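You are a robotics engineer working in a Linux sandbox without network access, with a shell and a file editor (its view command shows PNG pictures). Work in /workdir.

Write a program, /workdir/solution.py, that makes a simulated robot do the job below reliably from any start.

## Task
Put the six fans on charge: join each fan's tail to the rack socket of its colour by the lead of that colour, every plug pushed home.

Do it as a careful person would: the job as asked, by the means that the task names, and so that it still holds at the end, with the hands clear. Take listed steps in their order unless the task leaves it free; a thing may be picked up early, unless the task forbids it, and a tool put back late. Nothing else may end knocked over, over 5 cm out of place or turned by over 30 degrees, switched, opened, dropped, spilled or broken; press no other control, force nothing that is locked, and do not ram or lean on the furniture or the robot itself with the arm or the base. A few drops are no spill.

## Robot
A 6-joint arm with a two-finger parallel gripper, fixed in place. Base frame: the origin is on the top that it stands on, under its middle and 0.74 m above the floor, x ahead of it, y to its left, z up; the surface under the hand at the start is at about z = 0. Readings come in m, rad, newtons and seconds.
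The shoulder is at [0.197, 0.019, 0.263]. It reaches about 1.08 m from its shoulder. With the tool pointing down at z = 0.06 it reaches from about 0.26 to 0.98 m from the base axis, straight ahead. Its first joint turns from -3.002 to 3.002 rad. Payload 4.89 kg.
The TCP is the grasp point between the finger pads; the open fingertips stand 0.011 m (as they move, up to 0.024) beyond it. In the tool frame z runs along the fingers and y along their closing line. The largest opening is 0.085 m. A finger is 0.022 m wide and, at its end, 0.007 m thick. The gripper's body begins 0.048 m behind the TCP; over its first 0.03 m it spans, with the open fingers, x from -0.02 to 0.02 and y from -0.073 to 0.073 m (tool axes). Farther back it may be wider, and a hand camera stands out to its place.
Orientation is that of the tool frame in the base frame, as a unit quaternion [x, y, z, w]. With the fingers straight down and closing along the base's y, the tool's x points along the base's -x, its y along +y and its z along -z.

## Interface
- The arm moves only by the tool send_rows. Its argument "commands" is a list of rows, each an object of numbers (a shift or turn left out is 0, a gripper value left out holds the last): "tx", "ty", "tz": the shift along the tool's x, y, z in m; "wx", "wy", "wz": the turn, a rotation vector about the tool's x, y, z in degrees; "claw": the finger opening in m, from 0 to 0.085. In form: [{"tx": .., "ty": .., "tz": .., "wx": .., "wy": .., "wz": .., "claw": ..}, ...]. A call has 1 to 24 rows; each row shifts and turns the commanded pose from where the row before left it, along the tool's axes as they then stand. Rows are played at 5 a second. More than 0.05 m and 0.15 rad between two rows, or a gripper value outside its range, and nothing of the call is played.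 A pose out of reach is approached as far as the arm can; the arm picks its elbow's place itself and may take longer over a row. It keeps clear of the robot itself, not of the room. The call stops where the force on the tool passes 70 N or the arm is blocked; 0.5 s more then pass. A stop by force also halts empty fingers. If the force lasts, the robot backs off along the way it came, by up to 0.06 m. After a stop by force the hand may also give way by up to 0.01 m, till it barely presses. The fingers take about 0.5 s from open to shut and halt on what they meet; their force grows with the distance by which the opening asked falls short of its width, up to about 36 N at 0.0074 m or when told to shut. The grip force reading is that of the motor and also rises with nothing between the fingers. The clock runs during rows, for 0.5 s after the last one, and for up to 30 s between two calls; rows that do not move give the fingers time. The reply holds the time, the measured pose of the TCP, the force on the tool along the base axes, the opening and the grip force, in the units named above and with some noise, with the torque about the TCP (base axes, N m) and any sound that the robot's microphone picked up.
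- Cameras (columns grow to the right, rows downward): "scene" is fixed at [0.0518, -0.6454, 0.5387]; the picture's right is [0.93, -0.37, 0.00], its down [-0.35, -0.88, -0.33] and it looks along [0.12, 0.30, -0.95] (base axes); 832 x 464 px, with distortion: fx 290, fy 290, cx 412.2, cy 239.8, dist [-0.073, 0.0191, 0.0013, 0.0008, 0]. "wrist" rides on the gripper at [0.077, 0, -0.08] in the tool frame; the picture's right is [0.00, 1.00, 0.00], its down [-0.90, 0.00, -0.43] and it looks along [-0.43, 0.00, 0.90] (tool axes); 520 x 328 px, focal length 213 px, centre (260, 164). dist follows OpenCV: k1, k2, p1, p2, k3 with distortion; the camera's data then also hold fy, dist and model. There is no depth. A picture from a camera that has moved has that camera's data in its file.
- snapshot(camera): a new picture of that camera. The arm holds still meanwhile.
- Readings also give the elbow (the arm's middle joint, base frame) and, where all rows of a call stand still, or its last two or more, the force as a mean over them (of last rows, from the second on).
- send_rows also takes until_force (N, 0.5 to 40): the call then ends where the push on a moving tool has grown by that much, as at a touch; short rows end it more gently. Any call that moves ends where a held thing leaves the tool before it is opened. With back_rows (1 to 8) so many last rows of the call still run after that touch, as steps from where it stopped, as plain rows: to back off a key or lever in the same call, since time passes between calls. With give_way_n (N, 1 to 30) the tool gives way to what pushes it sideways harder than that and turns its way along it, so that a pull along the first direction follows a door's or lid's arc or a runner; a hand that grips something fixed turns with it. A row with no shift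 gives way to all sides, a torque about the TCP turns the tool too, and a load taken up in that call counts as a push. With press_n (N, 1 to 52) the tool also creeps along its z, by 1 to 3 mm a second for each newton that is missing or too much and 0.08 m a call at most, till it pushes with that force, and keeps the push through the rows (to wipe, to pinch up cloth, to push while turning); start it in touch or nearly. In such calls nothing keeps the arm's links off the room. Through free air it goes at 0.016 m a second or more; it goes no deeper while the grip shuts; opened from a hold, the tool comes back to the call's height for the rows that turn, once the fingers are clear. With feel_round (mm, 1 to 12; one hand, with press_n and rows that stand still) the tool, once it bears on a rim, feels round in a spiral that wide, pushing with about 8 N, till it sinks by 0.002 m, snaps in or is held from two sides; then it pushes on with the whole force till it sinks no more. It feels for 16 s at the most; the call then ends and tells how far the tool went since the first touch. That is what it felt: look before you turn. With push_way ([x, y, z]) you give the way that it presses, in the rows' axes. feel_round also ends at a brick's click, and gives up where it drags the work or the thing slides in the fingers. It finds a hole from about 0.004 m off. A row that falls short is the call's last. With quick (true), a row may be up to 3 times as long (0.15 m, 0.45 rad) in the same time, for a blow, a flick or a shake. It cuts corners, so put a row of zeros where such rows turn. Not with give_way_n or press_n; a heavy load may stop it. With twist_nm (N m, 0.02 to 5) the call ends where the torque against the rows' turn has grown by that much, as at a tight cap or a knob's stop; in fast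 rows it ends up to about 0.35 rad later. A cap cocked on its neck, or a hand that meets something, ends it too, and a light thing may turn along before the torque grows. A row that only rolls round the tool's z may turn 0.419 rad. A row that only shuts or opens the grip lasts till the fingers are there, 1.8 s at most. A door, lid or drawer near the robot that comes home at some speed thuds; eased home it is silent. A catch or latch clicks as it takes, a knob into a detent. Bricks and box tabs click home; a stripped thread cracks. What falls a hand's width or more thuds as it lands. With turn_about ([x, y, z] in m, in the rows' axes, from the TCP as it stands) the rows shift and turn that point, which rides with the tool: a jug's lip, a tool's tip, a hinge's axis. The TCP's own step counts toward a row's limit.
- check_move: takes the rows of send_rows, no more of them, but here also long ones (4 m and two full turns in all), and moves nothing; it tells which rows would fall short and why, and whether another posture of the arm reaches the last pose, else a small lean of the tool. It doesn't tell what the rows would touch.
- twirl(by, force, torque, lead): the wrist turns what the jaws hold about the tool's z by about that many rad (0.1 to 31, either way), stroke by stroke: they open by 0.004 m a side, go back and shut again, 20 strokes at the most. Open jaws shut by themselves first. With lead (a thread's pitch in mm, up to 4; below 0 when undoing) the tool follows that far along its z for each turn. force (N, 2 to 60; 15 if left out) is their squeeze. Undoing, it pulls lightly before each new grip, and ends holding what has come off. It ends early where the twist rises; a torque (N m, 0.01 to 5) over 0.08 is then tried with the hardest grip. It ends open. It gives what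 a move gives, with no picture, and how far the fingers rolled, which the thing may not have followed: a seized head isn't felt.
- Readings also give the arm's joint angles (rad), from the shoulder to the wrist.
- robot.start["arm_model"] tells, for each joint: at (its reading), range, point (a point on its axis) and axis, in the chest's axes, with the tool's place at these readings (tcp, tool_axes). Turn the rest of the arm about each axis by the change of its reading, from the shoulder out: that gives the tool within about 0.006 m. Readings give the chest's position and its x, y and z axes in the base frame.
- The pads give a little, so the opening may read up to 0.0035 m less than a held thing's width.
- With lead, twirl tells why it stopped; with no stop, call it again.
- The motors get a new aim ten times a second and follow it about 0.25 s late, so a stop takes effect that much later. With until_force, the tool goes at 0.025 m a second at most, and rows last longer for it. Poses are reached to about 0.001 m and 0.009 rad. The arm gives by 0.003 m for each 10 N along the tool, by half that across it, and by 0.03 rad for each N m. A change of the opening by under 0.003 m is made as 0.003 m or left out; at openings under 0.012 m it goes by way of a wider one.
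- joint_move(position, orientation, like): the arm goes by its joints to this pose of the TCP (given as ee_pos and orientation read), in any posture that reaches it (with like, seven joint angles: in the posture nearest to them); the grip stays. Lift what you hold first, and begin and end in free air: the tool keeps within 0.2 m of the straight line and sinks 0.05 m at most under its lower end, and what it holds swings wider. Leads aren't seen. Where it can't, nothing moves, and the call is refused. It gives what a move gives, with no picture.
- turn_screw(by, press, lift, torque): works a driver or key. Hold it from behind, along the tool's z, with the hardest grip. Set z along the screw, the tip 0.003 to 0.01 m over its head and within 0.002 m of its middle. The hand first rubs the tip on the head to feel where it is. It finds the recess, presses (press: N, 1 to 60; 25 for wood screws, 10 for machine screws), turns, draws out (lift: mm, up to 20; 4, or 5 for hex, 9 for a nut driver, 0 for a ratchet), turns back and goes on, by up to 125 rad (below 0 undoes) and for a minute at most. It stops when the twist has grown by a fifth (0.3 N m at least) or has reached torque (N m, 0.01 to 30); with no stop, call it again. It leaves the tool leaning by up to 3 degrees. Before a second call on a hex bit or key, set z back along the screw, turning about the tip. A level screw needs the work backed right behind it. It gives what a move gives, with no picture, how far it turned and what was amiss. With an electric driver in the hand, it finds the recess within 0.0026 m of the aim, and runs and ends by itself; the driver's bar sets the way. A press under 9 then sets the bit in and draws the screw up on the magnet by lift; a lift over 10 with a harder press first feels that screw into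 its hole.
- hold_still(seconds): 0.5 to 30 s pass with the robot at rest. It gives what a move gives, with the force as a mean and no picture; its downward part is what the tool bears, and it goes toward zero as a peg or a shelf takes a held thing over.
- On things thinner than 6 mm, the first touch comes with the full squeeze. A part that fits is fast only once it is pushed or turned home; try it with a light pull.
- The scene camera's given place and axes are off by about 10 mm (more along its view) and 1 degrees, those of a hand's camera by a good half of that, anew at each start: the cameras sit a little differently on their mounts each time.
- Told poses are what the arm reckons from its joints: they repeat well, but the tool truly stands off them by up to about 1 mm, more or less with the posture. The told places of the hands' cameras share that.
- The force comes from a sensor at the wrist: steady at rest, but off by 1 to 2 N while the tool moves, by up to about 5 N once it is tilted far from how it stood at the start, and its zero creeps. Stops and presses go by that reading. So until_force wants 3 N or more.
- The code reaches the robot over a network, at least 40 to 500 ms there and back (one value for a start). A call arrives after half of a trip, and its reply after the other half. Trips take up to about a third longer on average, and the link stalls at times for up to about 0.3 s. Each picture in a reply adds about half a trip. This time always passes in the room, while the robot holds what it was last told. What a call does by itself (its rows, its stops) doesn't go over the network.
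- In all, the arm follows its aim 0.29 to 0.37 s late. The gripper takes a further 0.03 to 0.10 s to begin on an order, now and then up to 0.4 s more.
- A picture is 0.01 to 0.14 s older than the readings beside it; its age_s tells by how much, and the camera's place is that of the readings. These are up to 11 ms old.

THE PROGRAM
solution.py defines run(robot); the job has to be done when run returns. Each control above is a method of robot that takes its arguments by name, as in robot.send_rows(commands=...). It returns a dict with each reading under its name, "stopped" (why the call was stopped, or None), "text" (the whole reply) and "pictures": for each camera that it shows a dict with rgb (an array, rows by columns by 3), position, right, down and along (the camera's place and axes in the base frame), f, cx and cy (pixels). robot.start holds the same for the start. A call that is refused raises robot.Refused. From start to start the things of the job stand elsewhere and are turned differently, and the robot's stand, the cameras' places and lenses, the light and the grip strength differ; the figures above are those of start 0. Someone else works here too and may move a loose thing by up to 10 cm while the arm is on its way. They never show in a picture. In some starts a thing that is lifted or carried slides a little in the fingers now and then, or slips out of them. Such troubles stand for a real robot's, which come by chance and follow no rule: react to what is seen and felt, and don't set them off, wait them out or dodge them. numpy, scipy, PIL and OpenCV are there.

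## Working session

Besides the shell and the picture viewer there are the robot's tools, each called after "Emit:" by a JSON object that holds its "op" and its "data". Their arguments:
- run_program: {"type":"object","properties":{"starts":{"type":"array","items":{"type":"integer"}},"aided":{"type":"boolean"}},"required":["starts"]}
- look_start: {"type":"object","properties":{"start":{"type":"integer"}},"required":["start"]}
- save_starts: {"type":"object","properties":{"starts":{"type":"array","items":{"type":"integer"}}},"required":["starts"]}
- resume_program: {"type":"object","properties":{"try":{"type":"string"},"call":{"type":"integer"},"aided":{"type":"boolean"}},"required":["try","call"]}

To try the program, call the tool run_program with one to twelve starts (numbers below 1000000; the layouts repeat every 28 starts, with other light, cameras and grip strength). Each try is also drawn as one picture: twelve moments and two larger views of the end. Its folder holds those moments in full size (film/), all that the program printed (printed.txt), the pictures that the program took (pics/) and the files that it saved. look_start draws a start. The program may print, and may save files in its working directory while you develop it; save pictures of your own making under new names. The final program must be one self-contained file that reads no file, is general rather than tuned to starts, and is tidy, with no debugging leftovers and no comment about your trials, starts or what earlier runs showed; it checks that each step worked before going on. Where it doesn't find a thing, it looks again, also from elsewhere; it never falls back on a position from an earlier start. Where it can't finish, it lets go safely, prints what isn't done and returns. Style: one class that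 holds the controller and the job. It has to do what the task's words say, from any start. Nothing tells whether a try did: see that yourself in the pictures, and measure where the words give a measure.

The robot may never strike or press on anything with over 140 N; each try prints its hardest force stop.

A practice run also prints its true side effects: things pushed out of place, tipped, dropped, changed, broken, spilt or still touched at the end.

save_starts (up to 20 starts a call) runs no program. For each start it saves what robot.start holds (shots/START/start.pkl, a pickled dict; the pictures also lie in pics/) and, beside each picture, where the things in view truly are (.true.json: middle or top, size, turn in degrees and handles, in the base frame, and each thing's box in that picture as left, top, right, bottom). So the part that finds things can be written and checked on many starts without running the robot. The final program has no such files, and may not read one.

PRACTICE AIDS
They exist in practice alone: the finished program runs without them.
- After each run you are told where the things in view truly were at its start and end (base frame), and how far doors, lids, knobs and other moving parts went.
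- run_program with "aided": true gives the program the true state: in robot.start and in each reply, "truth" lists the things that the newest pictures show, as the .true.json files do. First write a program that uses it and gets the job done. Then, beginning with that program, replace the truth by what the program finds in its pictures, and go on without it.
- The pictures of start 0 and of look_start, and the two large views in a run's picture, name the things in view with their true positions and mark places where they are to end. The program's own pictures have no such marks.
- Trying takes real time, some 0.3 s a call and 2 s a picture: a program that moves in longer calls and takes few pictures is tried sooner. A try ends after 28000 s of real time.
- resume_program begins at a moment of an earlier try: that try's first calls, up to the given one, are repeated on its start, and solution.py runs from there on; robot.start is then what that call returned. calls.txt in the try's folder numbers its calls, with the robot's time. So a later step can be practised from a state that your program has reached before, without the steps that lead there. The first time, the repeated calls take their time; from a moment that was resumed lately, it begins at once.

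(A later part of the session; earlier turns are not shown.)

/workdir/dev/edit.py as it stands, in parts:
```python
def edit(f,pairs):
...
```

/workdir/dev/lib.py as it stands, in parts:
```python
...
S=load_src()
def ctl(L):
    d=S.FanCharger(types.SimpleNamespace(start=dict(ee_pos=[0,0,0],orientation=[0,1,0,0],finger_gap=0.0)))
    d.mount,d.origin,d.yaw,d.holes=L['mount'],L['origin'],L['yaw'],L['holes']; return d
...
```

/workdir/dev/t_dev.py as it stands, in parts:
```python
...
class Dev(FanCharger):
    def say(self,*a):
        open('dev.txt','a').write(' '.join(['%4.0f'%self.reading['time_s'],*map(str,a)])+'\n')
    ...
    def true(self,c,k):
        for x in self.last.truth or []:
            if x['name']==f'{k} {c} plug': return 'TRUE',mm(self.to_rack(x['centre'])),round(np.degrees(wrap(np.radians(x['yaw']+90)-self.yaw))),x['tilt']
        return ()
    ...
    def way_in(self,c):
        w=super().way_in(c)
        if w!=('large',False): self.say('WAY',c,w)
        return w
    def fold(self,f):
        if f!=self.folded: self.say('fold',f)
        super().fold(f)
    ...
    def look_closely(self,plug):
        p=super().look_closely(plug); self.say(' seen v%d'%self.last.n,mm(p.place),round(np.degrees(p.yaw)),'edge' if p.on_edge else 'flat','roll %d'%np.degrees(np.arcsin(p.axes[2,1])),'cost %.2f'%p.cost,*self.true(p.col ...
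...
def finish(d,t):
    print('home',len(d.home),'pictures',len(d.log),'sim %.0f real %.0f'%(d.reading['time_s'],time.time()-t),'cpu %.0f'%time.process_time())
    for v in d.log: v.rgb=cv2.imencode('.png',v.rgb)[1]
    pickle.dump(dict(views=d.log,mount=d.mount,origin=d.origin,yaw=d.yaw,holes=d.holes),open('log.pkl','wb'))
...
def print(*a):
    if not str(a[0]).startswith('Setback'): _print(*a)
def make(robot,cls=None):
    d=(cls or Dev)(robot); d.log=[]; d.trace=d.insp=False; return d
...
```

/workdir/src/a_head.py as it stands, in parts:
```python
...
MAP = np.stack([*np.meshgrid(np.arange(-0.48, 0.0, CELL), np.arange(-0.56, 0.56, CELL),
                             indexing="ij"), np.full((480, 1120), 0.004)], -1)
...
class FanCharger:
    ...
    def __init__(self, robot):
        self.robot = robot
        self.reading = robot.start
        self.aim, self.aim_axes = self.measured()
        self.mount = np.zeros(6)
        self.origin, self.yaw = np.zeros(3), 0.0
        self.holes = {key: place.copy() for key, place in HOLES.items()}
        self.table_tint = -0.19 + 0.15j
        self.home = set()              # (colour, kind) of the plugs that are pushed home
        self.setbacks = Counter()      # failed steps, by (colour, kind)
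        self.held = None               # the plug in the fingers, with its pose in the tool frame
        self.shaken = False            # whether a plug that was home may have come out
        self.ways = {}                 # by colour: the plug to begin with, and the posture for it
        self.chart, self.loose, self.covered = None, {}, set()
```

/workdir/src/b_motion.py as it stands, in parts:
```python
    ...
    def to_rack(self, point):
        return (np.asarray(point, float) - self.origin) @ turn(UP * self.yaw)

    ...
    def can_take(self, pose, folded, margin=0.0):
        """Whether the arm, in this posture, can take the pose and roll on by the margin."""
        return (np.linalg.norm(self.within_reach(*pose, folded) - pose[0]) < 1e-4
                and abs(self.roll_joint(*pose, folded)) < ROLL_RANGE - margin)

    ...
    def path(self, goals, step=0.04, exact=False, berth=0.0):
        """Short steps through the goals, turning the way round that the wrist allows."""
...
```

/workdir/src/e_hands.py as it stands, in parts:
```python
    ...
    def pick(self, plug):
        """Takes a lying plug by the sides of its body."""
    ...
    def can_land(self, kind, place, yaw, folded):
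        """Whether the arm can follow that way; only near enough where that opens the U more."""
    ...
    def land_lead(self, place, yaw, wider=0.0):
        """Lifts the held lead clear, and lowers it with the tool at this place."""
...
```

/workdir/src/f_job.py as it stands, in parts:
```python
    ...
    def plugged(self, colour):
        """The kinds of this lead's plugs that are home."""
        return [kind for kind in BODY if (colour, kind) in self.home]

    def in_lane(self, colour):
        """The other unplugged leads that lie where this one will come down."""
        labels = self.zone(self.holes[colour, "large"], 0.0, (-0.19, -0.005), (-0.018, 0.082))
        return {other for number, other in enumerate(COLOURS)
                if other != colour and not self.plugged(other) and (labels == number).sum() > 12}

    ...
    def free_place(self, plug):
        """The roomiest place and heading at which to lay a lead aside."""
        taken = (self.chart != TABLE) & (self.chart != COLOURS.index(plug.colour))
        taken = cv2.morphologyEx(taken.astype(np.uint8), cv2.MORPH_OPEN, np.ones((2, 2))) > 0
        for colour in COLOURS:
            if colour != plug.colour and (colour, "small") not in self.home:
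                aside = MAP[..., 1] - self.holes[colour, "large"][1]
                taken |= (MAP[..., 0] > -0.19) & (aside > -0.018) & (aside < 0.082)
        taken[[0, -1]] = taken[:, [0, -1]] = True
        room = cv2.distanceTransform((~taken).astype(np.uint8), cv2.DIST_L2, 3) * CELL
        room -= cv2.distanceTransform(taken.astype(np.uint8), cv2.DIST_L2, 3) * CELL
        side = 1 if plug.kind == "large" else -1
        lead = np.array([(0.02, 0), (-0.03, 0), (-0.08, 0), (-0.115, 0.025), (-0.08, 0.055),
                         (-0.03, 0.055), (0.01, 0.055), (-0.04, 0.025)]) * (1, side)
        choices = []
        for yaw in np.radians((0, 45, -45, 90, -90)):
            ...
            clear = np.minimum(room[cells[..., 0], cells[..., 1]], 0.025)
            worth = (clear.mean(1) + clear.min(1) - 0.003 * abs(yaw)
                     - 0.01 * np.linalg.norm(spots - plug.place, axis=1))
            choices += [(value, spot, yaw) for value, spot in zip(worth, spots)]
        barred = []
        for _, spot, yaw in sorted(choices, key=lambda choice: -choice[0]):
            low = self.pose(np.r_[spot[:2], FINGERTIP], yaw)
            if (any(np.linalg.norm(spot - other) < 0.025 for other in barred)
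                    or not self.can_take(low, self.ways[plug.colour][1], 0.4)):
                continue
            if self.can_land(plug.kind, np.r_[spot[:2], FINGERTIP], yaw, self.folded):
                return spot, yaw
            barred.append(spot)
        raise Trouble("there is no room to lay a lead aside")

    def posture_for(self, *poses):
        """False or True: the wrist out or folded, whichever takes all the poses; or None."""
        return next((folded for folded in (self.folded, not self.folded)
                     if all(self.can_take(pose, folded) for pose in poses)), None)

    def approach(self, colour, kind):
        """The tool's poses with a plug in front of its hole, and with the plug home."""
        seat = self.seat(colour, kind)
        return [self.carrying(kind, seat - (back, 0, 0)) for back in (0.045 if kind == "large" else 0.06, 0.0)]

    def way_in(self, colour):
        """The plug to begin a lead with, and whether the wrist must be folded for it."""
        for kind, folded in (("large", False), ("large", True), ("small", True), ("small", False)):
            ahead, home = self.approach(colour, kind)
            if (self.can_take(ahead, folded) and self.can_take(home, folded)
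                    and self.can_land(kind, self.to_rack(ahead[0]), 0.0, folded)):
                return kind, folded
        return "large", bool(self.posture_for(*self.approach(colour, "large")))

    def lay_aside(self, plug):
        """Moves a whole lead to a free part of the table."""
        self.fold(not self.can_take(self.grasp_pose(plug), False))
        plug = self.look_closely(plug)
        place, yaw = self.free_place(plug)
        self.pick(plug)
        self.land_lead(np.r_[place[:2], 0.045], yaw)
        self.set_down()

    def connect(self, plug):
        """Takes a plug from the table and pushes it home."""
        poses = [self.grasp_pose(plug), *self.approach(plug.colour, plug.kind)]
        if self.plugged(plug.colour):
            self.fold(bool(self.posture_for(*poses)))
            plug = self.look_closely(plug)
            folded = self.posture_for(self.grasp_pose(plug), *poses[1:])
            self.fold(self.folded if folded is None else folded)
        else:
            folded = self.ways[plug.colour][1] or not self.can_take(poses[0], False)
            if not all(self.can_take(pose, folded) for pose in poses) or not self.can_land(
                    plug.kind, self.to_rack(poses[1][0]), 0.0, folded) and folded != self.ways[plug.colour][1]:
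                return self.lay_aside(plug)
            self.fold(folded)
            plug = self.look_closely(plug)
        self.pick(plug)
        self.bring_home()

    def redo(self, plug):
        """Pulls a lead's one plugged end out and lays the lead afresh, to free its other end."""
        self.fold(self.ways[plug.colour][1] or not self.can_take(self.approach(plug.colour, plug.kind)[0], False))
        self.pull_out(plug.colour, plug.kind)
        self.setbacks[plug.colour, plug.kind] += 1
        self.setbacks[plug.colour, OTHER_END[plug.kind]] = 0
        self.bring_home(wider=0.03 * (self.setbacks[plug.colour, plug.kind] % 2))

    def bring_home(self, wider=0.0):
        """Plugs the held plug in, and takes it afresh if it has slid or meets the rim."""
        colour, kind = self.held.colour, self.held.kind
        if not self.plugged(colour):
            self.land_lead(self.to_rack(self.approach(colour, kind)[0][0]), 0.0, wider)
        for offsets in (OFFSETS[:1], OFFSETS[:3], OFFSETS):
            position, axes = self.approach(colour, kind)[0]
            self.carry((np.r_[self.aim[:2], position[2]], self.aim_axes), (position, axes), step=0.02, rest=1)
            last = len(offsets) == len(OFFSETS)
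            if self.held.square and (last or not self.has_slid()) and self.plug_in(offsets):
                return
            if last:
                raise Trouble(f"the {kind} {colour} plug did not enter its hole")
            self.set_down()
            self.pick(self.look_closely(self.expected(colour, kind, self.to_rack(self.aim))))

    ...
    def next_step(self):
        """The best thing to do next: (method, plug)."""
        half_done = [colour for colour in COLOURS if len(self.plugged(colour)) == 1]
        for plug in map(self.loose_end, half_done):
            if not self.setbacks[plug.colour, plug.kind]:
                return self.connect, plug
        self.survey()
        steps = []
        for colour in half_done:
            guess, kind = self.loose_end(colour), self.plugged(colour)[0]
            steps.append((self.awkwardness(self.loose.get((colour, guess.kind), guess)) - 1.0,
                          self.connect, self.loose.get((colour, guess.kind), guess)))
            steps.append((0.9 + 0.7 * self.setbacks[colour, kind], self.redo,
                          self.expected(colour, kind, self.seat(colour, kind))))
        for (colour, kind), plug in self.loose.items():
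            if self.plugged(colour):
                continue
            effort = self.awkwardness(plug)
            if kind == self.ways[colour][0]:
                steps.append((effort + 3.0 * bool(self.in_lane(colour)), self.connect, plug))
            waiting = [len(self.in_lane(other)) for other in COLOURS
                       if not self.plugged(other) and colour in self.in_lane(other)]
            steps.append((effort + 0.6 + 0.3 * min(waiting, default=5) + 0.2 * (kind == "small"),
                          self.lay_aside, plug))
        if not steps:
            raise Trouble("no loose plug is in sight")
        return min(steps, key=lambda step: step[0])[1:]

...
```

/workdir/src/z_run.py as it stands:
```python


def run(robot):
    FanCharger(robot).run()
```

```bash
cd /workdir && cat src/c_rack.py src/d_sight.py
```

```text
    # ---------------------------------------------------------------- the rack

    @staticmethod
    def hue_masks(rgb):
        """Rough masks of the five bright colours, for a first search in the whole room."""
        hue, strength, value = cv2.split(cv2.cvtColor(rgb.astype(np.float32) / 255, cv2.COLOR_RGB2HSV))
        bright = value > 0.42
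        return {"pink": bright & ((hue > 315) | (hue < 2)) & (strength > 0.14) & (strength < 0.6),
                "green": bright & (hue > 115) & (hue < 165) & (strength > 0.2),
                "blue": (value > 0.6) & (hue > 200) & (hue < 225) & (strength > 0.42),
                "yellow": bright & (hue > 40) & (hue < 68) & (strength > 0.3),
                "purple": bright & (hue > 250) & (hue < 300) & (strength > 0.2)}

    def match_fans(self, views):
        """Lays the row of fans over the views: (about how many match, origin, yaw)."""
        cell, count = 0.008, 300
        ticks = (np.arange(count) - count / 2) * cell
        grid = np.stack([*np.meshgrid(ticks, ticks, indexing="ij"), np.full((count, count), FAN_TOP)], -1)
        maps = {}
        for view in views:
            for colour, mask in self.hue_masks(view.rgb).items():
                flat = self.sample(view, cv2.GaussianBlur(mask.astype(np.float32), (0, 0), 1.0), grid)
                maps[colour] = np.maximum(maps.get(colour, 0), cv2.GaussianBlur(flat, (0, 0), 0.7))
        maps = {colour: np.pad(flat, 60) for colour, flat in maps.items()}
        marks = [(depth, 0.0, 0.2) for depth in (0.01, 0.035, 0.075, 0.125, 0.15)]
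        marks += [(-0.035, 0.0, -0.15), (0.04, 0.055, -0.3), (0.04, -0.055, -0.3)]
        best = (0.0, None, None)
        for yaw in np.radians(np.arange(0, 360, 2.0)):
            score = np.zeros((count, count), np.float32)
            for colour, flat in maps.items():
                fan = 0.0
                for depth, aside, weight in marks:
                    spot = depth * heading(yaw) + (HOLES[colour, "small"][1] + aside) * heading(yaw + np.pi / 2)
                    i, j = np.round(spot[:2] / cell).astype(int) + 60
                    fan = fan + weight * flat[i:i + count, j:j + count]
                score += np.minimum(fan / 0.6, 1.0) * 0.8 + fan * 0.2
            i, j = np.unravel_index(score.argmax(), score.shape)
            if score[i, j] > best[0]:
                best = (float(score[i, j]), np.array([ticks[i], ticks[j], 0.0]), yaw)
        return best

    def swing_to(self, position, axes):
        """Goes to a far pose high up, in an arc round the arm's foot."""
        height = max(self.aim[2], position[2])
        start, end = (complex(*(place - FIRST_JOINT)[:2]) for place in (self.aim, position))
        rolls = self.roll_joint(self.aim, self.aim_axes), self.roll_joint(position, axes)
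        goals = [(np.r_[self.aim[:2], height], self.aim_axes)]
        for part in np.linspace(0, 1, 7)[1:]:
            spot = np.exp((1 - part) * np.log(start) + part * np.log(end))
            place = np.array([spot.real + FIRST_JOINT[0], spot.imag + FIRST_JOINT[1], height])
            roll = (1 - part) * rolls[0] + part * rolls[1]
            goals.append((place, tool_axes(self.roll_joint(place, tool_axes(0.0)) - roll)))
        return self.move(*goals, (position, axes))

    def find_rack(self):
        """Finds the rack roughly, and ends looking down on it."""
        views = [self.as_view(picture, name == "wrist")
                 for name, picture in self.robot.start["pictures"].items()]
        rolls = [-2.4, -1.2, 0.0, 1.2, 2.4]
        for _ in range(9):
            score, origin, yaw = self.match_fans(views)
            if score >= 2.0:
                self.origin, self.yaw = origin, yaw
                self.swing_to(*self.pose((-0.09, 0.0, 0.32)))
                views = [self.look(), self.look("scene")]
                score, origin, yaw = self.match_fans(views[:1])
                if score >= 3.0:
                    self.origin, self.yaw = origin, yaw
                    return
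                if self.match_fans(views)[0] >= 2.0:
                    continue
            if not rolls:
                break
            place = np.r_[self.aim[:2], 0.42]
            yaw = self.roll_joint(place, tool_axes(0.0)) - rolls.pop()
            self.move((place, self.aim_axes), (place, tool_axes(yaw, 0.3)))
            views += [self.look(), self.look("scene")]
        raise Trouble("the rack was not found")

    @staticmethod
    def dark_holes(rgb):
        """The middles of small black patches that have a bright surround."""
        value = rgb.max(2).astype(np.float32)
        around = cv2.morphologyEx(value, cv2.MORPH_CLOSE, np.ones((15, 15), np.uint8))
        count, labels, stats, _ = cv2.connectedComponentsWithStats(
            ((value < 0.5 * around) & (around > 70)).astype(np.uint8))
        found = []
        for index in range(1, count):
            left, top, width, height, area = stats[index]
            if (not 12 < area < 500 or min(left, top) < 5
                    or left + width > value.shape[1] - 5 or top + height > value.shape[0] - 5):
                continue
            window = np.s_[top - 4:top + height + 4, left - 4:left + width + 4]
            patch, own = value[window], (labels[window] == index).astype(np.uint8)
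            near, inner, outer = (cv2.dilate(own, np.ones((size, size), np.uint8)) > 0 for size in (3, 5, 7))
            surround = patch[outer & ~inner]
            light, dark = np.median(surround), np.percentile(patch[own > 0], 30)
            if np.percentile(surround, 5) < 0.55 * light or dark > 0.36 * light:
                continue
            weight = np.clip((0.75 * light - patch) / (0.75 * light - dark), 0, 1) * near
            rows, columns = np.indices(patch.shape)
            found.append(np.array([(weight * columns).sum(), (weight * rows).sum()]) / weight.sum()
                         + (left - 4, top - 4))
        return np.array(found).reshape(-1, 2)

    def adjust_rack(self, views, spots):
        """Fits the rack's pose, its holes and the camera's mount to the holes seen."""
        keys = list(HOLES)
        nominal = np.array([HOLES[key] for key in keys])
        start = np.r_[self.origin, self.yaw]

        def apply(values):
            self.mount = values[:6]
            self.origin, self.yaw = start[:3] + values[6:9], start[3] + values[9]
            places = nominal + (values[10:].reshape(-1, 3) if len(values) > 10 else 0.0)
            self.holes = dict(zip(keys, places))
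            return [self.project(view, self.to_base(places)) for view in views]

        def misfit(values, pairs, slack):
            pixels = apply(values)
            errors = np.array([pixels[i][hole] - spot for i, hole, spot in pairs]).ravel()
            errors = errors / np.sqrt(1 + np.abs(errors) / slack)
            doubt = np.r_[[0.006] * 3, [0.012] * 3, 0.1, 0.1, 0.003, 0.3, [0.0004] * (len(values) - 10)]
            return np.r_[errors / 0.3, values / doubt]

        values = np.r_[self.mount, np.zeros(4)]
        for gate, slack in ((35, 3.0), (14, 1.0), (5, 0.5), (2.5, 0.5)):
            pairs = []
            for i, pixels in enumerate(apply(values)):
                for hole, pixel in enumerate(pixels):
                    apart = np.linalg.norm(spots[i] - pixel, axis=1)
                    if len(apart) and apart.min() < gate:
                        pairs.append((i, hole, spots[i][apart.argmin()]))
            if len(pairs) < 20:
                apply(np.zeros(10))
                return False
            if gate < 3:
                values = np.r_[values, np.zeros(nominal.size)]
            values = least_squares(misfit, values, args=(pairs, slack), x_scale=0.001, max_nfev=25).x
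        apply(values)
        return len({hole for _, hole, _ in pairs}) >= 9

    def measure_rack(self):
        """Looks at the holes from many sides, which also calibrates the hand camera."""
        stations = [(-0.05, 0.24, 0.12, 0.0, 0.0), (-0.03, 0.17, 0.12, 0.0, 0.6),
                    (-0.03, 0.08, 0.13, -0.6, 0.3), (-0.05, 0.02, 0.12, 0.0, 0.0),
                    (-0.03, -0.03, 0.13, 0.6, 0.3), (-0.03, -0.15, 0.12, 0.0, 0.6),
                    (-0.05, -0.20, 0.12, 0.0, 0.0), (-0.04, -0.14, 0.13, -0.5, 0.0)]
        views, spots = [], []
        for shift in (0.0, 0.04):
            for x, y, z, yaw, lean in stations:
                goal = self.pose((x - shift / 2, y - shift, z), yaw, lean)
                if abs(self.roll_joint(*goal)) < ROLL_RANGE:
                    self.travel(goal, claw=0.085, rest=1)
                    views.append(self.look())
                    spots.append(self.dark_holes(views[-1].rgb))
            if self.adjust_rack(views, spots):
                return
        raise Trouble("the rack's sockets were not found")

    # ----------------------------------------------------- seeing leads and plugs

    def hand_at(self, view):
        """The tool's place and axes in the rack frame when a hand camera view was taken."""
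        cosine, sine = np.cos(CAMERA_TILT), np.sin(CAMERA_TILT)
        axes = view.axes @ np.array([[0, 1, 0], [-cosine, 0, -sine], [-sine, 0, cosine]])
        return self.to_rack(view.position - axes @ CAMERA), turn(-UP * self.yaw) @ axes

    def hand_mask(self, view):
        """The pixels that the fingers and their links cover."""
        position, axes = self.hand_at(view)
        inner = view.gap / 2
        finger = [(0.0115, inner, 0.0240), (0.0115, inner + 0.009, 0.0240),
                  (0.0115, inner + 0.018, 0.013), (0.0115, inner + 0.019, -0.018), (0.0115, inner, -0.018)]
        links = [(0.015, inner, -0.008), (0.015, inner + 0.039, -0.012),
                 (0.022, inner, -0.055), (0.022, 0.085, -0.055)]
        mask = np.zeros(view.rgb.shape[:2], np.uint8)
        for outline in (finger, links):
            for side in (-1, 1):
                points = np.vstack([np.array(outline) * (face, side, 1) for face in (-1, 1)])
                pixels = self.project(view, self.to_base(position + points @ axes.T))
                cv2.fillConvexPoly(mask, cv2.convexHull(np.round(pixels).astype(np.int32)), 1)
        return mask > 0

    def ground(self, view, height):
        """For each pixel, the point of the rack frame that it shows at this height."""
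        position, axes = self.eye(view)
        rows, columns = np.indices(view.rgb.shape[:2])
        flat = (np.stack([columns, rows], -1) - view.centre) / view.focal
        rays = np.dstack([flat, np.ones(rows.shape)]) @ axes.T
        return self.to_rack(position + rays * (height - position[2]) / np.minimum(rays[..., 2:], -0.05))

    def paint(self, view):
        """Labels a hand camera view's pixels, and rates how much each looks like its lead."""
        if view.seen is not None:
            return view.seen
        logs = np.log(cv2.GaussianBlur(view.rgb.astype(np.float32), (0, 0), 0.6) + 6)
        tint = logs[..., 0] - logs[..., 1] + 1j * (logs[..., 2] - logs[..., 1])
        level = logs.max(2)
        hand = self.hand_mask(view)
        ground = self.ground(view, 0.0)
        rack = np.maximum(ground[..., 0], self.ground(view, FAN_TOP)[..., 0]) > -0.002
        table = (np.abs(tint - self.table_tint) < 0.11) & ~hand & ~rack
        if table.sum() > 20000:
            self.table_tint = np.median(tint[table].real) + 1j * np.median(tint[table].imag)
        tint = tint - self.table_tint
        overall = np.median(level[table]) if table.any() else np.median(level)
        lift = level - overall
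        for spread, limit in ((25, 0.45), (7, 0.2)):
            weight = (table & (lift < limit)).astype(np.float32)
            lift = lift - (cv2.GaussianBlur(lift * weight, (0, 0), spread)
                           / (cv2.GaussianBlur(weight, (0, 0), spread) + 0.01))
        likeness = {colour: (tint / own).real - np.maximum(np.abs((tint / own).imag) - 0.3, 0)
                    for colour, own in TINTS.items()}
        likeness["white"] = np.minimum(lift / 0.65, likeness["white"] * 1.4)
        likeness["blue"] = np.minimum(lift / 1.2 + likeness["blue"] / 2, likeness["blue"] * 2.0)
        # The brightest pixels nearby are the purest: they tell which colour an edge has.
        purity = np.exp(6 * np.clip(lift, 0, 1.2) + 3 * np.minimum(np.abs(tint), 0.5)).astype(np.float32)
        pure = [cv2.GaussianBlur(purity * part.astype(np.float32), (0, 0), 0.9) for part in (tint.real, tint.imag)]
        pure = (pure[0] + 1j * pure[1]) / cv2.GaussianBlur(purity, (0, 0), 0.9)
        nearest = np.argmin([np.abs(pure - own * np.clip((pure / own).real, 0.8, 1.5 if colour != "white" else 1.1))
                             for colour, own in TINTS.items()], axis=0)
        strength = np.choose(nearest, list(likeness.values())).astype(np.float32)
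        labels = np.where(strength > 0.45, nearest, np.where(np.abs(tint) < 0.14, TABLE, OTHER))
        foot = np.linalg.norm(ground[..., :2] - self.to_rack(FIRST_JOINT)[:2], axis=2) < 0.16
        labels[hand | rack | foot] = UNSEEN
        view.seen = SimpleNamespace(labels=labels.astype(np.uint8), likeness=likeness,
                                    ground=ground, tint=tint, level=level)
        return view.seen

    def outline(self, view, kind, place, axes, pixels):
        """How many pixels outside the outline of a plug's body each of these pixels lies."""
        corners = self.project(view, self.to_base(place + (CORNERS * (BODY[kind] - ROUNDING)) @ axes.T))
        edges = corners[[4, 2, 1, 7, 7, 7]] - corners[[0, 0, 0, 3, 5, 6]]
        angles = np.r_[np.arctan2(edges[:, 0], -edges[:, 1]), np.arange(6) * np.pi / 6]
        normals = np.array([np.cos(angles), np.sin(angles)])
        normals = np.hstack([normals, -normals])
        return ((pixels @ normals - (corners @ normals).max(0)).max(1)
                - ROUNDING * self.scale(view, place))

    def scale(self, view, place):
        """Pixels to the metre at a place of the rack frame."""
        position, axes = self.eye(view)
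        return view.focal[0] / ((self.to_base(place) - position) @ axes[:, 2])

    def fit_plug(self, view, colour, kind, place, axes, doubt):
        """Fits a plug's body to a view. doubt: of the first guess, along and about its axes."""
        seen, half, doubt = self.paint(view), BODY[kind], np.r_[doubt, 0.3]
        own = COLOURS.index(colour)
        usable = np.isin(seen.labels, (own, TABLE, OTHER))
        scale = self.scale(view, place)
        middle = self.project(view, self.to_base(place))
        rows, columns = np.nonzero(usable)
        window = np.hypot(columns - middle[0], rows - middle[1]) < 0.03 * scale
        rows, columns = rows[window], columns[window]
        pixels, likeness = np.column_stack([columns, rows]).astype(float), seen.likeness[colour][rows, columns]

        def moved(values):
            return place + axes @ (values * doubt)[:3], axes @ turn((values * doubt)[3:6])

        def misfit(values, band, filled):
            outside = self.outline(view, kind, *moved(values), pixels[band]) - 0.2 - values[6] * doubt[6]
            errors = 0.5 - 0.5 * np.tanh(outside / 1.1) - filled
            return np.r_[errors / np.sqrt(0.06 + 0.12 * np.abs(errors)), values]

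        values, result = np.zeros(7), None
        for margin in (0.005, 0.003):
            now, now_axes = moved(values)
            outside = self.outline(view, kind, now, now_axes, pixels) / scale
            core = (outside < 0) & (seen.labels[rows, columns] == own)
            if core.sum() < 8:
                return None
            band = outside < margin
            # The cord, and a white plug's shiny tip, are no part of the outline.
            for end, width in ((-1, 0.004), (1, 0.7 * half[1] * (colour == "white"))):
                for length in np.arange(0.002, 0.012, 0.002):
                    spot = self.project(view, self.to_base(now + now_axes[:, 0] * end * (half[0] + length)))
                    band &= (np.linalg.norm(pixels - spot, axis=1) >= width * scale) | (outside < -0.002)
            filled = np.clip(likeness[band] / np.median(likeness[core]) * 1.7 - 0.3, 0, 1)
            result = least_squares(misfit, values, args=(band, filled), diff_step=None, max_nfev=12)
            values = result.x
        now, now_axes = moved(values)
        area = 4 * half[0] * half[1] * scale ** 2
        return SimpleNamespace(colour=colour, kind=kind, place=now, axes=now_axes,
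                               yaw=np.arctan2(now_axes[1, 0], now_axes[0, 0]),
                               misfit=2 * result.cost / band.sum(), shown=core.sum() / area,
                               off_table=np.mean(seen.labels[rows, columns] == OTHER))

    def likely_plugs(self, view, colour):
        """Places and headings where a thick end of this colour's lead lies on the table."""
        seen, own = self.paint(view), COLOURS.index(colour)
        spots = seen.ground[seen.labels == own][:, :2]
        spots = spots[np.all((spots > MAP[0, 0, :2]) & (spots < MAP[-1, -1, :2]), axis=1)]
        if len(spots) < 15:
            return []
        low, high = (np.maximum((edge - MAP[0, 0, :2]) / CELL, 0).astype(int)
                     for edge in (spots.min(0) - 0.02, spots.max(0) + 0.02))
        grid = MAP[low[0]:high[0], low[1]:high[1]]
        worth = np.select([seen.labels == own, np.isin(seen.labels, (TABLE, OTHER))], [1.0, 0.0], 0.4)
        flat = self.sample(view, worth.astype(np.float32), self.to_base(grid), outside=0.4)
        offsets = (np.stack(np.indices((65, 65)), -1) - 32) * CELL
        yaws, scores = np.radians(np.arange(0, 360, 10)), []
        for yaw in yaws:
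            along, across = offsets @ heading(yaw)[:2], np.abs(offsets @ heading(yaw + np.pi / 2)[:2])
            pattern = 0.0
            for back, front, inner, outer, weight in PLUG_PATTERN:
                zone = (along > back) & (along < front) & (across >= inner) & (across < outer)
                pattern = pattern + weight * zone / zone.sum()
            scores.append(cv2.filter2D(flat, -1, pattern, borderType=cv2.BORDER_REPLICATE))
        best, score, found = np.argmax(scores, axis=0), np.max(scores, axis=0), []
        while len(found) < 4 and score.max() > 0.72:
            cell = np.unravel_index(score.argmax(), score.shape)
            found.append((grid[cell], yaws[best[cell]], score[cell]))
            score[np.linalg.norm(grid - grid[cell], axis=2) < 0.013] = 0
        return found

    def find_plugs(self, view, colour, kinds=("large", "small")):
        """The best match of each kind among this colour's plugs that lie on the table."""
        matches = []
        for place, yaw, score in self.likely_plugs(view, colour):
            for kind in kinds:
                for roll in (0.0, np.pi / 2):
                    height = BODY[kind][1 if roll else 2]
                    plug = self.fit_plug(view, colour, kind, np.r_[place[:2], height],
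                                         turn(UP * yaw) @ turn((roll, 0, 0)),
                                         (0.005, 0.005, 0.001, 0.2, 0.05, 0.3) if not roll else
                                         (0.005, 0.001, 0.005, 0.3, 0.3, 0.05))
                    if plug and plug.shown > 0.35:
                        plug.on_edge, plug.score = bool(roll), score
                        plug.cost = plug.misfit + 0.25 * (1.3 - score) + 0.03 * plug.on_edge + 0.5 * plug.off_table
                        matches.append(plug)
        found = {}
        for plug in sorted(matches, key=lambda plug: plug.cost):
            if plug.kind not in found and all(np.linalg.norm(plug.place - other.place) > 0.012
                                              for other in found.values()):
                found[plug.kind] = plug
        return found

    def body_ends(self, view, plug):
        """The picture's rows at which a held plug's body ends, at its back and front; or None."""
        seen, half = self.paint(view), BODY[plug.kind]
        position, axes = self.hand_at(view)
        own = TINTS[plug.colour]
        image = np.clip((seen.tint / own).real * abs(own) / 0.25, -0.3, 1.6) + 0.8 * seen.level
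        along = np.arange(-0.034, 0.034, 0.0002)
        across = np.outer((-1, 1), np.linspace(half[1] - 0.0022, half[1] - 0.0010, 3)).ravel()
        grid = np.stack([*np.meshgrid(along, across), np.zeros((len(across), len(along)))], -1)
        points = self.to_base(position + (plug.place + grid @ LEVEL_GRIP.T) @ axes.T)
        rise = gaussian_filter1d(self.sample(view, image.astype(np.float32), points).mean(0), 2.5, order=1) * 8
        back, front = np.meshgrid(along, along, indexing="ij")
        length = 2 * half[0] + 1.2 * half[2]
        score = (np.sqrt(np.outer(np.maximum(rise, 0), np.maximum(-rise, 0)))
                 - 0.1 * ((front - back - length) / 0.005) ** 2 - 0.1 * ((front + back) / 0.02) ** 2)
        if score.max() < 0.15:
            return None
        return self.project(view, points[0, list(np.unravel_index(score.argmax(), score.shape))])[:, 1]
```

```bash
cd /workdir; cat dev/s.py dev/lib.py dev/v.py dev/build.sh; ls runs | tail -30; ls dev
```

```text
# summary of the anomalies in runs whose names start with the argument
import sys,glob,re
for pat in sys.argv[1:]:
  for d in sorted(glob.glob(f'/workdir/runs/{pat}*')):
    try: L=open(d+'/dev.txt').read().splitlines()
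    except Exception: print(d,'no trace'); continue
    print('==',d.split('/')[-1],open(d+'/printed.txt').read().strip().splitlines()[-1],'| aside',sum('lay_aside' in l for l in L),'folds',sum(' fold ' in l for l in L),'impass',sum('impassable' in l for l in L),'lag',sum('LAG' in l for l in L))
    step=""; shown=None; ins=[]; n=0
    for l in L:
        odd=False
        if 'STEP' in l: step=l; odd='redo' in l or float(re.search(r'awk (\S+)',l).group(1))>0.5
        elif ' ends ' in l:
            m=re.search(r'ends v\d+ \[\s*(\S+)\s+(\S+)\s*\]',l)
            odd=not m or abs(float(m[1])+float(m[2]))>2.4 or abs(float(m[1])-float(m[2]))>3.2
        elif ' seen ' in l:
            m=re.search(r'\[(\S+), (\S+), \S+\] (\S+) (\w+).*cost (\S+)( TRUE \[(\S+), (\S+), \S+\] (\S+) (\S+))?',l)
            odd=m[4]=='edge' or float(m[5])>0.3
            if m[6]: odd|=abs(float(m[1])-float(m[7]))>2.5 or abs(float(m[2])-float(m[8]))>2.5 or abs(float(m[3])-float(m[9]))>6 or abs(float(m[10])-90)>7
        elif ' insp ' in l:
            m=re.search(r'\(\[(\S+),',l); ins.append(float(m[1]) if m else -99)
        else: odd=any(k in l for k in ('WAY','SETBACK','BLOCKED','SHORT','PRESS','pressed','heard','Error','File'))
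        if odd:
            if step!=shown and l!=step and n<26: print(step[:60])
            shown=step; n+=1; n<=26 and print(l[:170])
    print('   insp',ins)
import pickle,glob,json,types,numpy as np,cv2,sys
def load_src():
    ns={}
    exec(''.join(open(f).read() for f in sorted(glob.glob('/workdir/src/[a-y]_*.py'))),ns); return types.SimpleNamespace(**ns)
S=load_src()
def ctl(L):
    d=S.FanCharger(types.SimpleNamespace(start=dict(ee_pos=[0,0,0],orientation=[0,1,0,0],finger_gap=0.0)))
    d.mount,d.origin,d.yaw,d.holes=L['mount'],L['origin'],L['yaw'],L['holes']; return d
def data(s):
    L=pickle.load(open(f'/workdir/runs/011_start{s}/log.pkl','rb')); return ctl(L),L['views'][L['n']:],L
def truths(L):
    T={}
    for v in L['views']:
        for x in v.truth or []:
            if x['name'].endswith('plug'):
                k,c,_=x['name'].split(); T[c,k]=x
    return T
def run_log(name):
    L=pickle.load(open(glob.glob(f'/workdir/runs/{name}*/log.pkl')[0],'rb'))
    for v in L['views']: v.rgb=cv2.imdecode(v.rgb,1); v.seen=None
    return ctl(L),L['views']
PAL=np.array([(255,255,255),(255,140,180),(80,255,80),(40,120,255),(255,255,0),(190,60,255),(30,40,60),(90,60,30),(0,0,0)],np.uint8)
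def sheet(ims,cols,out='/workdir/dev/a.png'):
    ims=list(ims)
    while len(ims)%cols: ims.append(np.zeros_like(ims[0]))
    cv2.imwrite(out,np.vstack([np.hstack(ims[i:i+cols]) for i in range(0,len(ims),cols)])[...,::-1])
def tag(im,t): im=np.ascontiguousarray(im); cv2.putText(im,str(t),(3,14),0,0.5,(255,255,0),1); return im
def replay(d,V,i):
    "runs the survey on views i-1, i"
    it=iter(V[i-1:i+1]); d.look=lambda:next(it); d.fold=lambda f:None; d.travel=lambda *a,**k:True
    d.reading=dict(d.reading,**{'joint angles':[0,0,0,0,0,1,0]}); d.home=V[i].home; d.survey()
from lib import *
# v.py run cols scale i j k...
d,V=run_log(sys.argv[1]); sc=float(sys.argv[3])
sheet([tag(cv2.resize(V[int(i)].rgb,None,fx=sc,fy=sc,interpolation=cv2.INTER_AREA if sc<1 else cv2.INTER_CUBIC),i) for i in sys.argv[4:]],int(sys.argv[2]))
cd /workdir; cat src/[a-y]_*.py > solution.py; if [ -n "$1" ]; then cat $1 >> solution.py; else cat src/z_run.py >> solution.py; fi; python3 -c "import ast;ast.parse(open('solution.py').read())"
008_start0
009_start0
010_start0
011_start12
011_start15
011_start20
011_start26
011_start5
011_start7
012_start7
013_start0
014_start0
015_start0
016_start0
017_start0
018_start7
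019_start0
020_start0
020_start7
021_start0
022_start11
022_start12
022_start26
022_start7
023_start13
023_start20
023_start27
023_start3
023_start5
023_start7
a.png
b.png
base.py
build.sh
col.py
col2.py
edit.py
grid.py
h.py
h2.py
holes0.py
holes1.py
last.sh
lay.py
lay2.py
lay3.py
lay4.py
lib.py
m_s0.png
m_s18.png
m_s27.png
m_s9.png
m_w0.png
m_w18.png
m_w27.png
m_w9.png
mont.py
p1.py
p2.py
pit.py
rect.py
roll.py
s.py
t0.py
t_collect.py
t_dev.py
t_flip.py
t_flip2.py
t_flip3.py
t_reach.py
t_reach2.py
t_reach3.py
u.py
v.py
```

```bash
cd /workdir && python3 dev/s.py 023_start7 && grep -n "" runs/023_start7/dev.txt | sed -n 1,8p && ls runs/023_start7 && sed -n '60,75p;115,125p' runs/023_start7/calls.txt | cut -c1-150; python3 - <<'E'
import sys; sys.path.insert(0,'dev')
from lib import *
import pickle,glob
for n in ['023_start7','023_start5','023_start27']:
    L=pickle.load(open(f'runs/{n}/log.pkl','rb')); d=ctl(L)
    print(n,L['origin'].round(4),np.degrees(L['yaw']).round(2),'joint',d.to_rack(S.FIRST_JOINT).round(3))
E
ls shots | tr '\n' ' '
```

```text
== 023_start7 home 11 pictures 161 sim 1536 real 1741 cpu 81 | aside 3 folds 37 impass 51 lag 0

  32 WAY white ('small', True)
  32 WAY pink ('large', True)
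 215 STEP v26 connect large white awk 0.00 covered {'green',
 227 SETBACK the fingers did not shut on the large white plug
 245 STEP v30 connect large white awk 0.70 covered {'green'} loose 9 home 3
 266 SETBACK the fingers did not shut on the large white plug
 286 STEP v34 connect large white awk 1.40 covered {'green'} loose 9 home 3
 306 SETBACK the fingers did not shut on the large white plug
 404 STEP v45 redo small white awk 10.00 covered {'green'} loose 9 home 3
 423   heard pop [0.7, 0.3, -0.6] [-39.3, 327.6, 78.5]
 436  ends v47 [6.3 0.3] TRUE [-73.2, 328.1, 60.5] 0 91
 468 STEP v50 connect large white awk 0.11 covered {'green'}
 480 SETBACK the fingers did not shut on the large white plug
 497 STEP v54 connect large purple awk 1.00 covered {'green'} loose 9 home 3
 638 STEP v71 connect large white awk 0.70 covered  loose 5 home 7
 659 SETBACK the fingers did not shut on the large white plug
 827 STEP v93 connect large white awk 1.40 covered  loose 1 home 11
 845 SETBACK the fingers did not shut on the large white plug
 864 STEP v96 connect large white awk 2.10 covered  loose 1 home 11
 883 SETBACK the fingers did not shut on the large white plug
 900 STEP v99 redo small white awk 10.70 covered  loose 1 home 11
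 917   heard pop [0.7, 0.2, -0.2] [-38.2, 327.2, 77.9]
 930  ends v101 [5.4 0.2] TRUE [-73.2, 328.1, 60.5] 0 91
 963 STEP v104 connect large white awk 0.00 covered  loose 1
 976 SETBACK the fingers did not shut on the large white plug
 993 STEP v108 connect large white awk 0.70 covered  loose 1 home 11
1012 SETBACK the fingers did not shut on the large white plug
1038 STEP v114 connect large white awk 1.40 covered  loose 1 home 11
1061  ends v117 [-5.8 -0. ] TRUE [-58.3, 275.3, 30.5] 0 90
   insp [-0.4, -0.7, -0.5, -0.6, -0.5, -0.4, -0.3, -0.3, -0.7, -0.6, -1.0, -0.7, -0.5, -0.4, -0.3, -0.4, -0.3, -0.8, -0.4, -0.6, -0.7, -0.4, -0.1, 0.1, 0.1, 0.3, 0.0, 0.1, -0.4, 0.0, -0.4, -0.3, 5.5, 4.6, 4.4, 3.5, 4.0, 2.3, 2.8, 0.8, 1.7, -0.3, 0.2]
1:  32 rack [8.760e-02 5.193e-01 5.000e-04] 178.98 mount [1.4, -2.0, 4.5] [ 0.2   0.36 -0.22]
2:  32 WAY white ('small', True)
3:  32   impassable to [-9.4, 210.0, 300.0]
4:  32 WAY pink ('large', True)
5:  36   impassable to [-40.0, 190.0, 260.0]
6:  36   impassable to [-40.0, 190.0, 260.0]
7:  36   impassable to [-37.6, 176.4, 260.0]
8:  41 STEP v11 lay_aside large white awk 0.00 covered {'green', 'purple'} loose 12 home 0
calls.txt
dev.txt
film
film.png
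log.pkl
pics
printed.txt
solution.py
60 75.3 s check_move
61 75.5 s check_move
62 78.0 s send_rows
63 78.3 s snapshot
64 78.7 s check_move
65 81.4 s send_rows
66 81.7 s snapshot
67 85.7 s check_move
68 88.4 s send_rows
69 93.5 s joint_move
70 93.8 s check_move
71 96.5 s send_rows
72 96.8 s snapshot
73 99.4 s send_rows
74 101.7 s send_rows
75 102.8 s send_rows
115 165.7 s check_move
116 168.3 s send_rows
117 168.6 s snapshot
118 172.1 s check_move
119 174.7 s send_rows
120 180.2 s joint_move
121 180.4 s check_move
122 182.9 s send_rows
123 183.2 s snapshot
124 185.8 s send_rows
125 188.1 s send_rows
023_start7 [8.760e-02 5.193e-01 5.000e-04] 178.98 joint [0.018 0.52  0.262]
023_start5 [0.0969 0.5661 0.0008] 180.36 joint [0.04  0.566 0.262]
023_start27 [0.0972 0.5469 0.0007] 181.39 joint [0.051 0.546 0.262]
0 1 10 11 12 13 14 15 16 17 18 19 2 20 21 22 23 24 25 26 27 3 4 5 6 7 8 9 
```

Emit:
{"op": "look_start", "data": {"start": 7}}

```text
time_s: 0.0
ee_pos: [0.55, 0.3225, 0.3597]
orientation: [-0.001, 1.0, 0.0, 0.001]
contact_force: [0.0, 0.0, 0.0]
ft_torque: [0.0, 0.0, 0.0]
finger_gap: 0.0853
grasp_force: 0.0
joint angles: [0.351, 0.208, 0.0, 1.562, 1.772, 1.571, 0.351]
elbow: [0.139, 0.037, 0.6789]
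chest position: [-0.0012, -0.0, 0.2629]
chest axes: [[1.0, 0.0004, 0.0], [-0.0004, 1.0, 0.0], [0.0, 0.0, 1.0]]
pictures: runs/024_start7/pics/000_scene.png, runs/024_start7/pics/000_wrist.png
```

View /workdir/runs/024_start7/pics/000_scene.png

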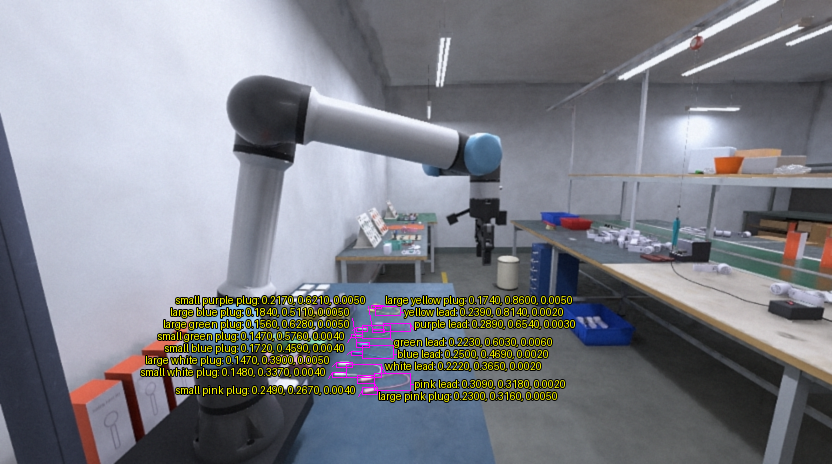

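```bash
cd /workdir && python3 dev/v.py 023_start7 3 1 26 27 28 29 116 117
```

```text
(no output)
```

View /workdir/dev/a.png

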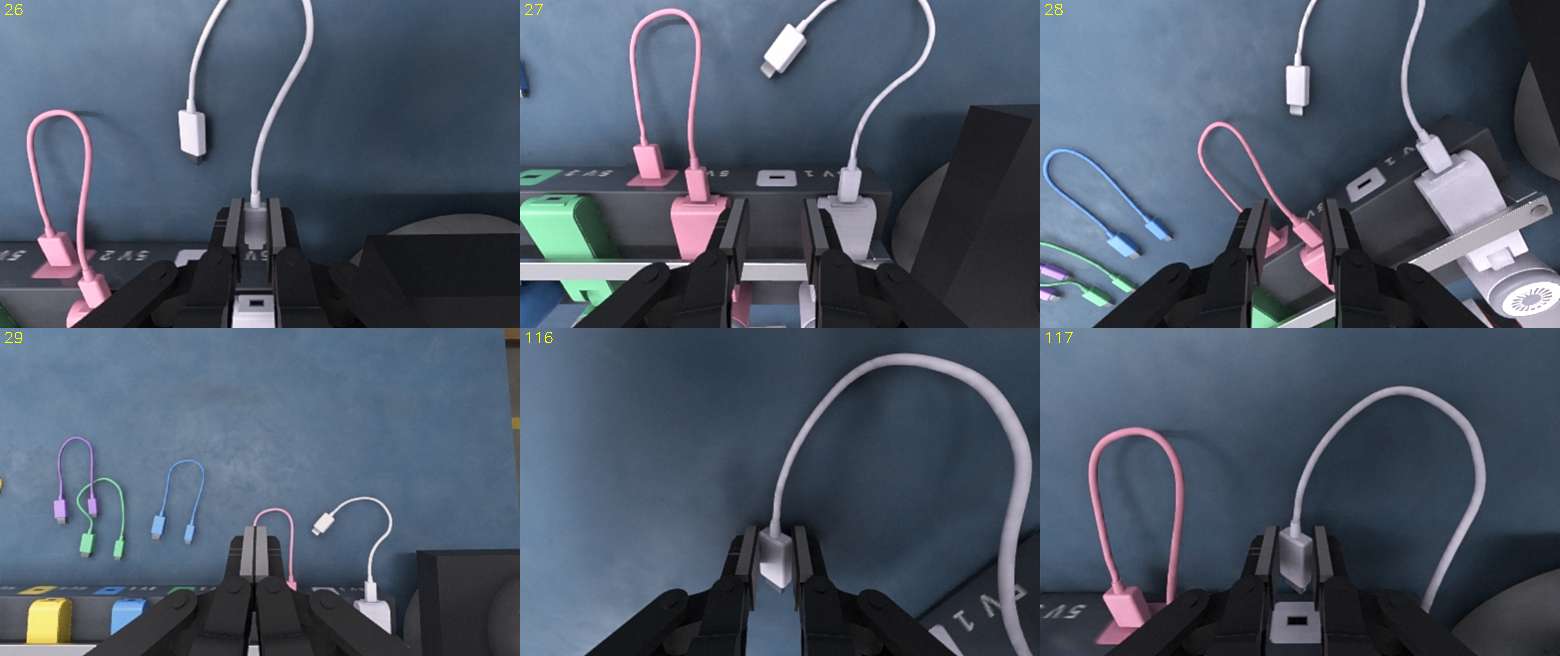

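```bash
cd /workdir && grep -h WAY runs/023_start5/dev.txt runs/023_start27/dev.txt; grep -A6 "small white" runs/023_start27/dev.txt | head -20; cat dev/edit.py; python3 - <<'E'
import json,glob,numpy as np
for s in (5,7,8,23,27):
    T={}
    for f in glob.glob(f'shots/{s}/pics/*.true.json'):
        j=json.load(open(f)); 
        for x in (j if isinstance(j,list) else j.get('things',j)): T[x['name']]=x
    print(s,[(k,T[k].get('centre') or T[k].get('top')) for k in T if 'rack' in k or 'white fan' in k])
E
```

```text
  29 WAY white ('large', True)
  29 WAY pink ('large', True)
  26 WAY white ('large', True)
  26 WAY pink ('large', True)
 220 STEP v30 connect small white awk 0.00 covered  loose 10 home 3
 222  seen v31 [-74.2, 330.1, 4.2] 22 flat roll -1 cost 0.11 TRUE [-74.8, 329.8, 3.3] 22 90
 229  grip z 23.5 gap 0.013 30.1
 231  ends v33 [ 0.3 -0.3] TRUE [-73.8, 327.8, 59.3] 1 90
 236    push [-17.8, 327.8, 80.6] F [-0.3, -0.5, 0.5] gap 0.013 stopped in row 15 snap
 238    push [-17.1, 328.0, 79.8] F [-1.1, -0.4, -0.6] gap 0.013 stopped in row 8: 
 241 fold False
def edit(f,pairs):
    f='/workdir/'+f; s=open(f).read()
    for a,b in pairs:
        if isinstance(a,tuple):
            i=s.index(a[0]); j=s.index(a[1],i) if a[1] else len(s); s=s[:i]+b+s[j:]
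        else:
            assert s.count(a)==1,(f,a,s.count(a)); s=s.replace(a,b)
    open(f,'w').write(s)
5 []
7 []
8 []
23 []
27 []
```

```bash
cd /workdir && python3 - <<'E'
import sys; sys.path.insert(0,'dev')
from edit import edit
edit('src/a_head.py',[("# by colour: the plug to begin with, and the posture for it","# by colour: the posture and the place for landing its lead")])
edit('src/f_job.py',[
(("    def way_in(self, colour):","    def lay_aside"),'''    def way_in(self, colour):
        """Whether the wrist must be folded for a lead, and how far short of its socket it must land."""
        ahead, home = self.approach(colour, "large")
        for back in (0.0, 0.04, 0.08, 0.12):
            for folded in (False, True):
                if (self.can_take(ahead, folded) and self.can_take(home, folded)
                        and self.can_land("large", self.to_rack(ahead[0]) - (back, 0, 0), 0.0, folded)):
                    return SimpleNamespace(folded=folded, back=back)
        return SimpleNamespace(folded=bool(self.posture_for(ahead, home)), back=0.0)

'''),
("self.ways[plug.colour][1], 0.4","self.ways[plug.colour].folded, 0.4"),
(("            folded = self.ways[plug.colour][1] or not self.can_take(poses[0], False)","            plug = self.look_closely(plug)\n        self.pick(plug)\n        self.bring_home()"),
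'''            way = self.ways[plug.colour]
            if not self.can_take(poses[0], way.folded):
                return self.lay_aside(plug)
            self.fold(way.folded)
'''),
("self.fold(self.ways[plug.colour][1] or not","self.fold(self.ways[plug.colour].folded or not"),
("            self.land_lead(self.to_rack(self.approach(colour, kind)[0][0]), 0.0, wider)\n",
 "            place = self.to_rack(self.approach(colour, kind)[0][0])\n            self.land_lead(place - (self.ways[colour].back, 0, 0), 0.0, wider)\n"),
("            if kind == self.ways[colour][0]:","            if kind == \"large\":"),
("0.0, (-0.19, -0.005), (-0.018, 0.082))","0.0, (-0.19 - self.ways[colour].back, -0.005),\n                           (-0.018, 0.082))"),
("(MAP[..., 0] > -0.19) & (aside","(MAP[..., 0] > -0.19 - self.ways[colour].back) & (aside"),
])
edit('dev/t_dev.py',[("if w!=('large',False)","if w.folded or w.back")])
E
cat > dev/t_white.py <<'E'
class W(Dev):
    def next_step(self):
        if len(self.plugged('white'))==2 or sum(self.setbacks.values())>2: raise KeyError('end')
        s,p=super().next_step()
        if not self.plugged('white') and not self.in_lane('white') and ('white','large') in self.loose: 
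            self.say('FORCED white'); return self.connect,self.loose['white','large']
        return s,p
def run(robot):
    d=make(robot,W); t=time.time()
    try: d.run()
    except Exception: d.say(traceback.format_exc()[-300:])
    finish(d,t)
E
cat dev/t_dev.py dev/t_white.py > /tmp/tail.py; bash dev/build.sh /tmp/tail.py
```

```text
(no output)
```

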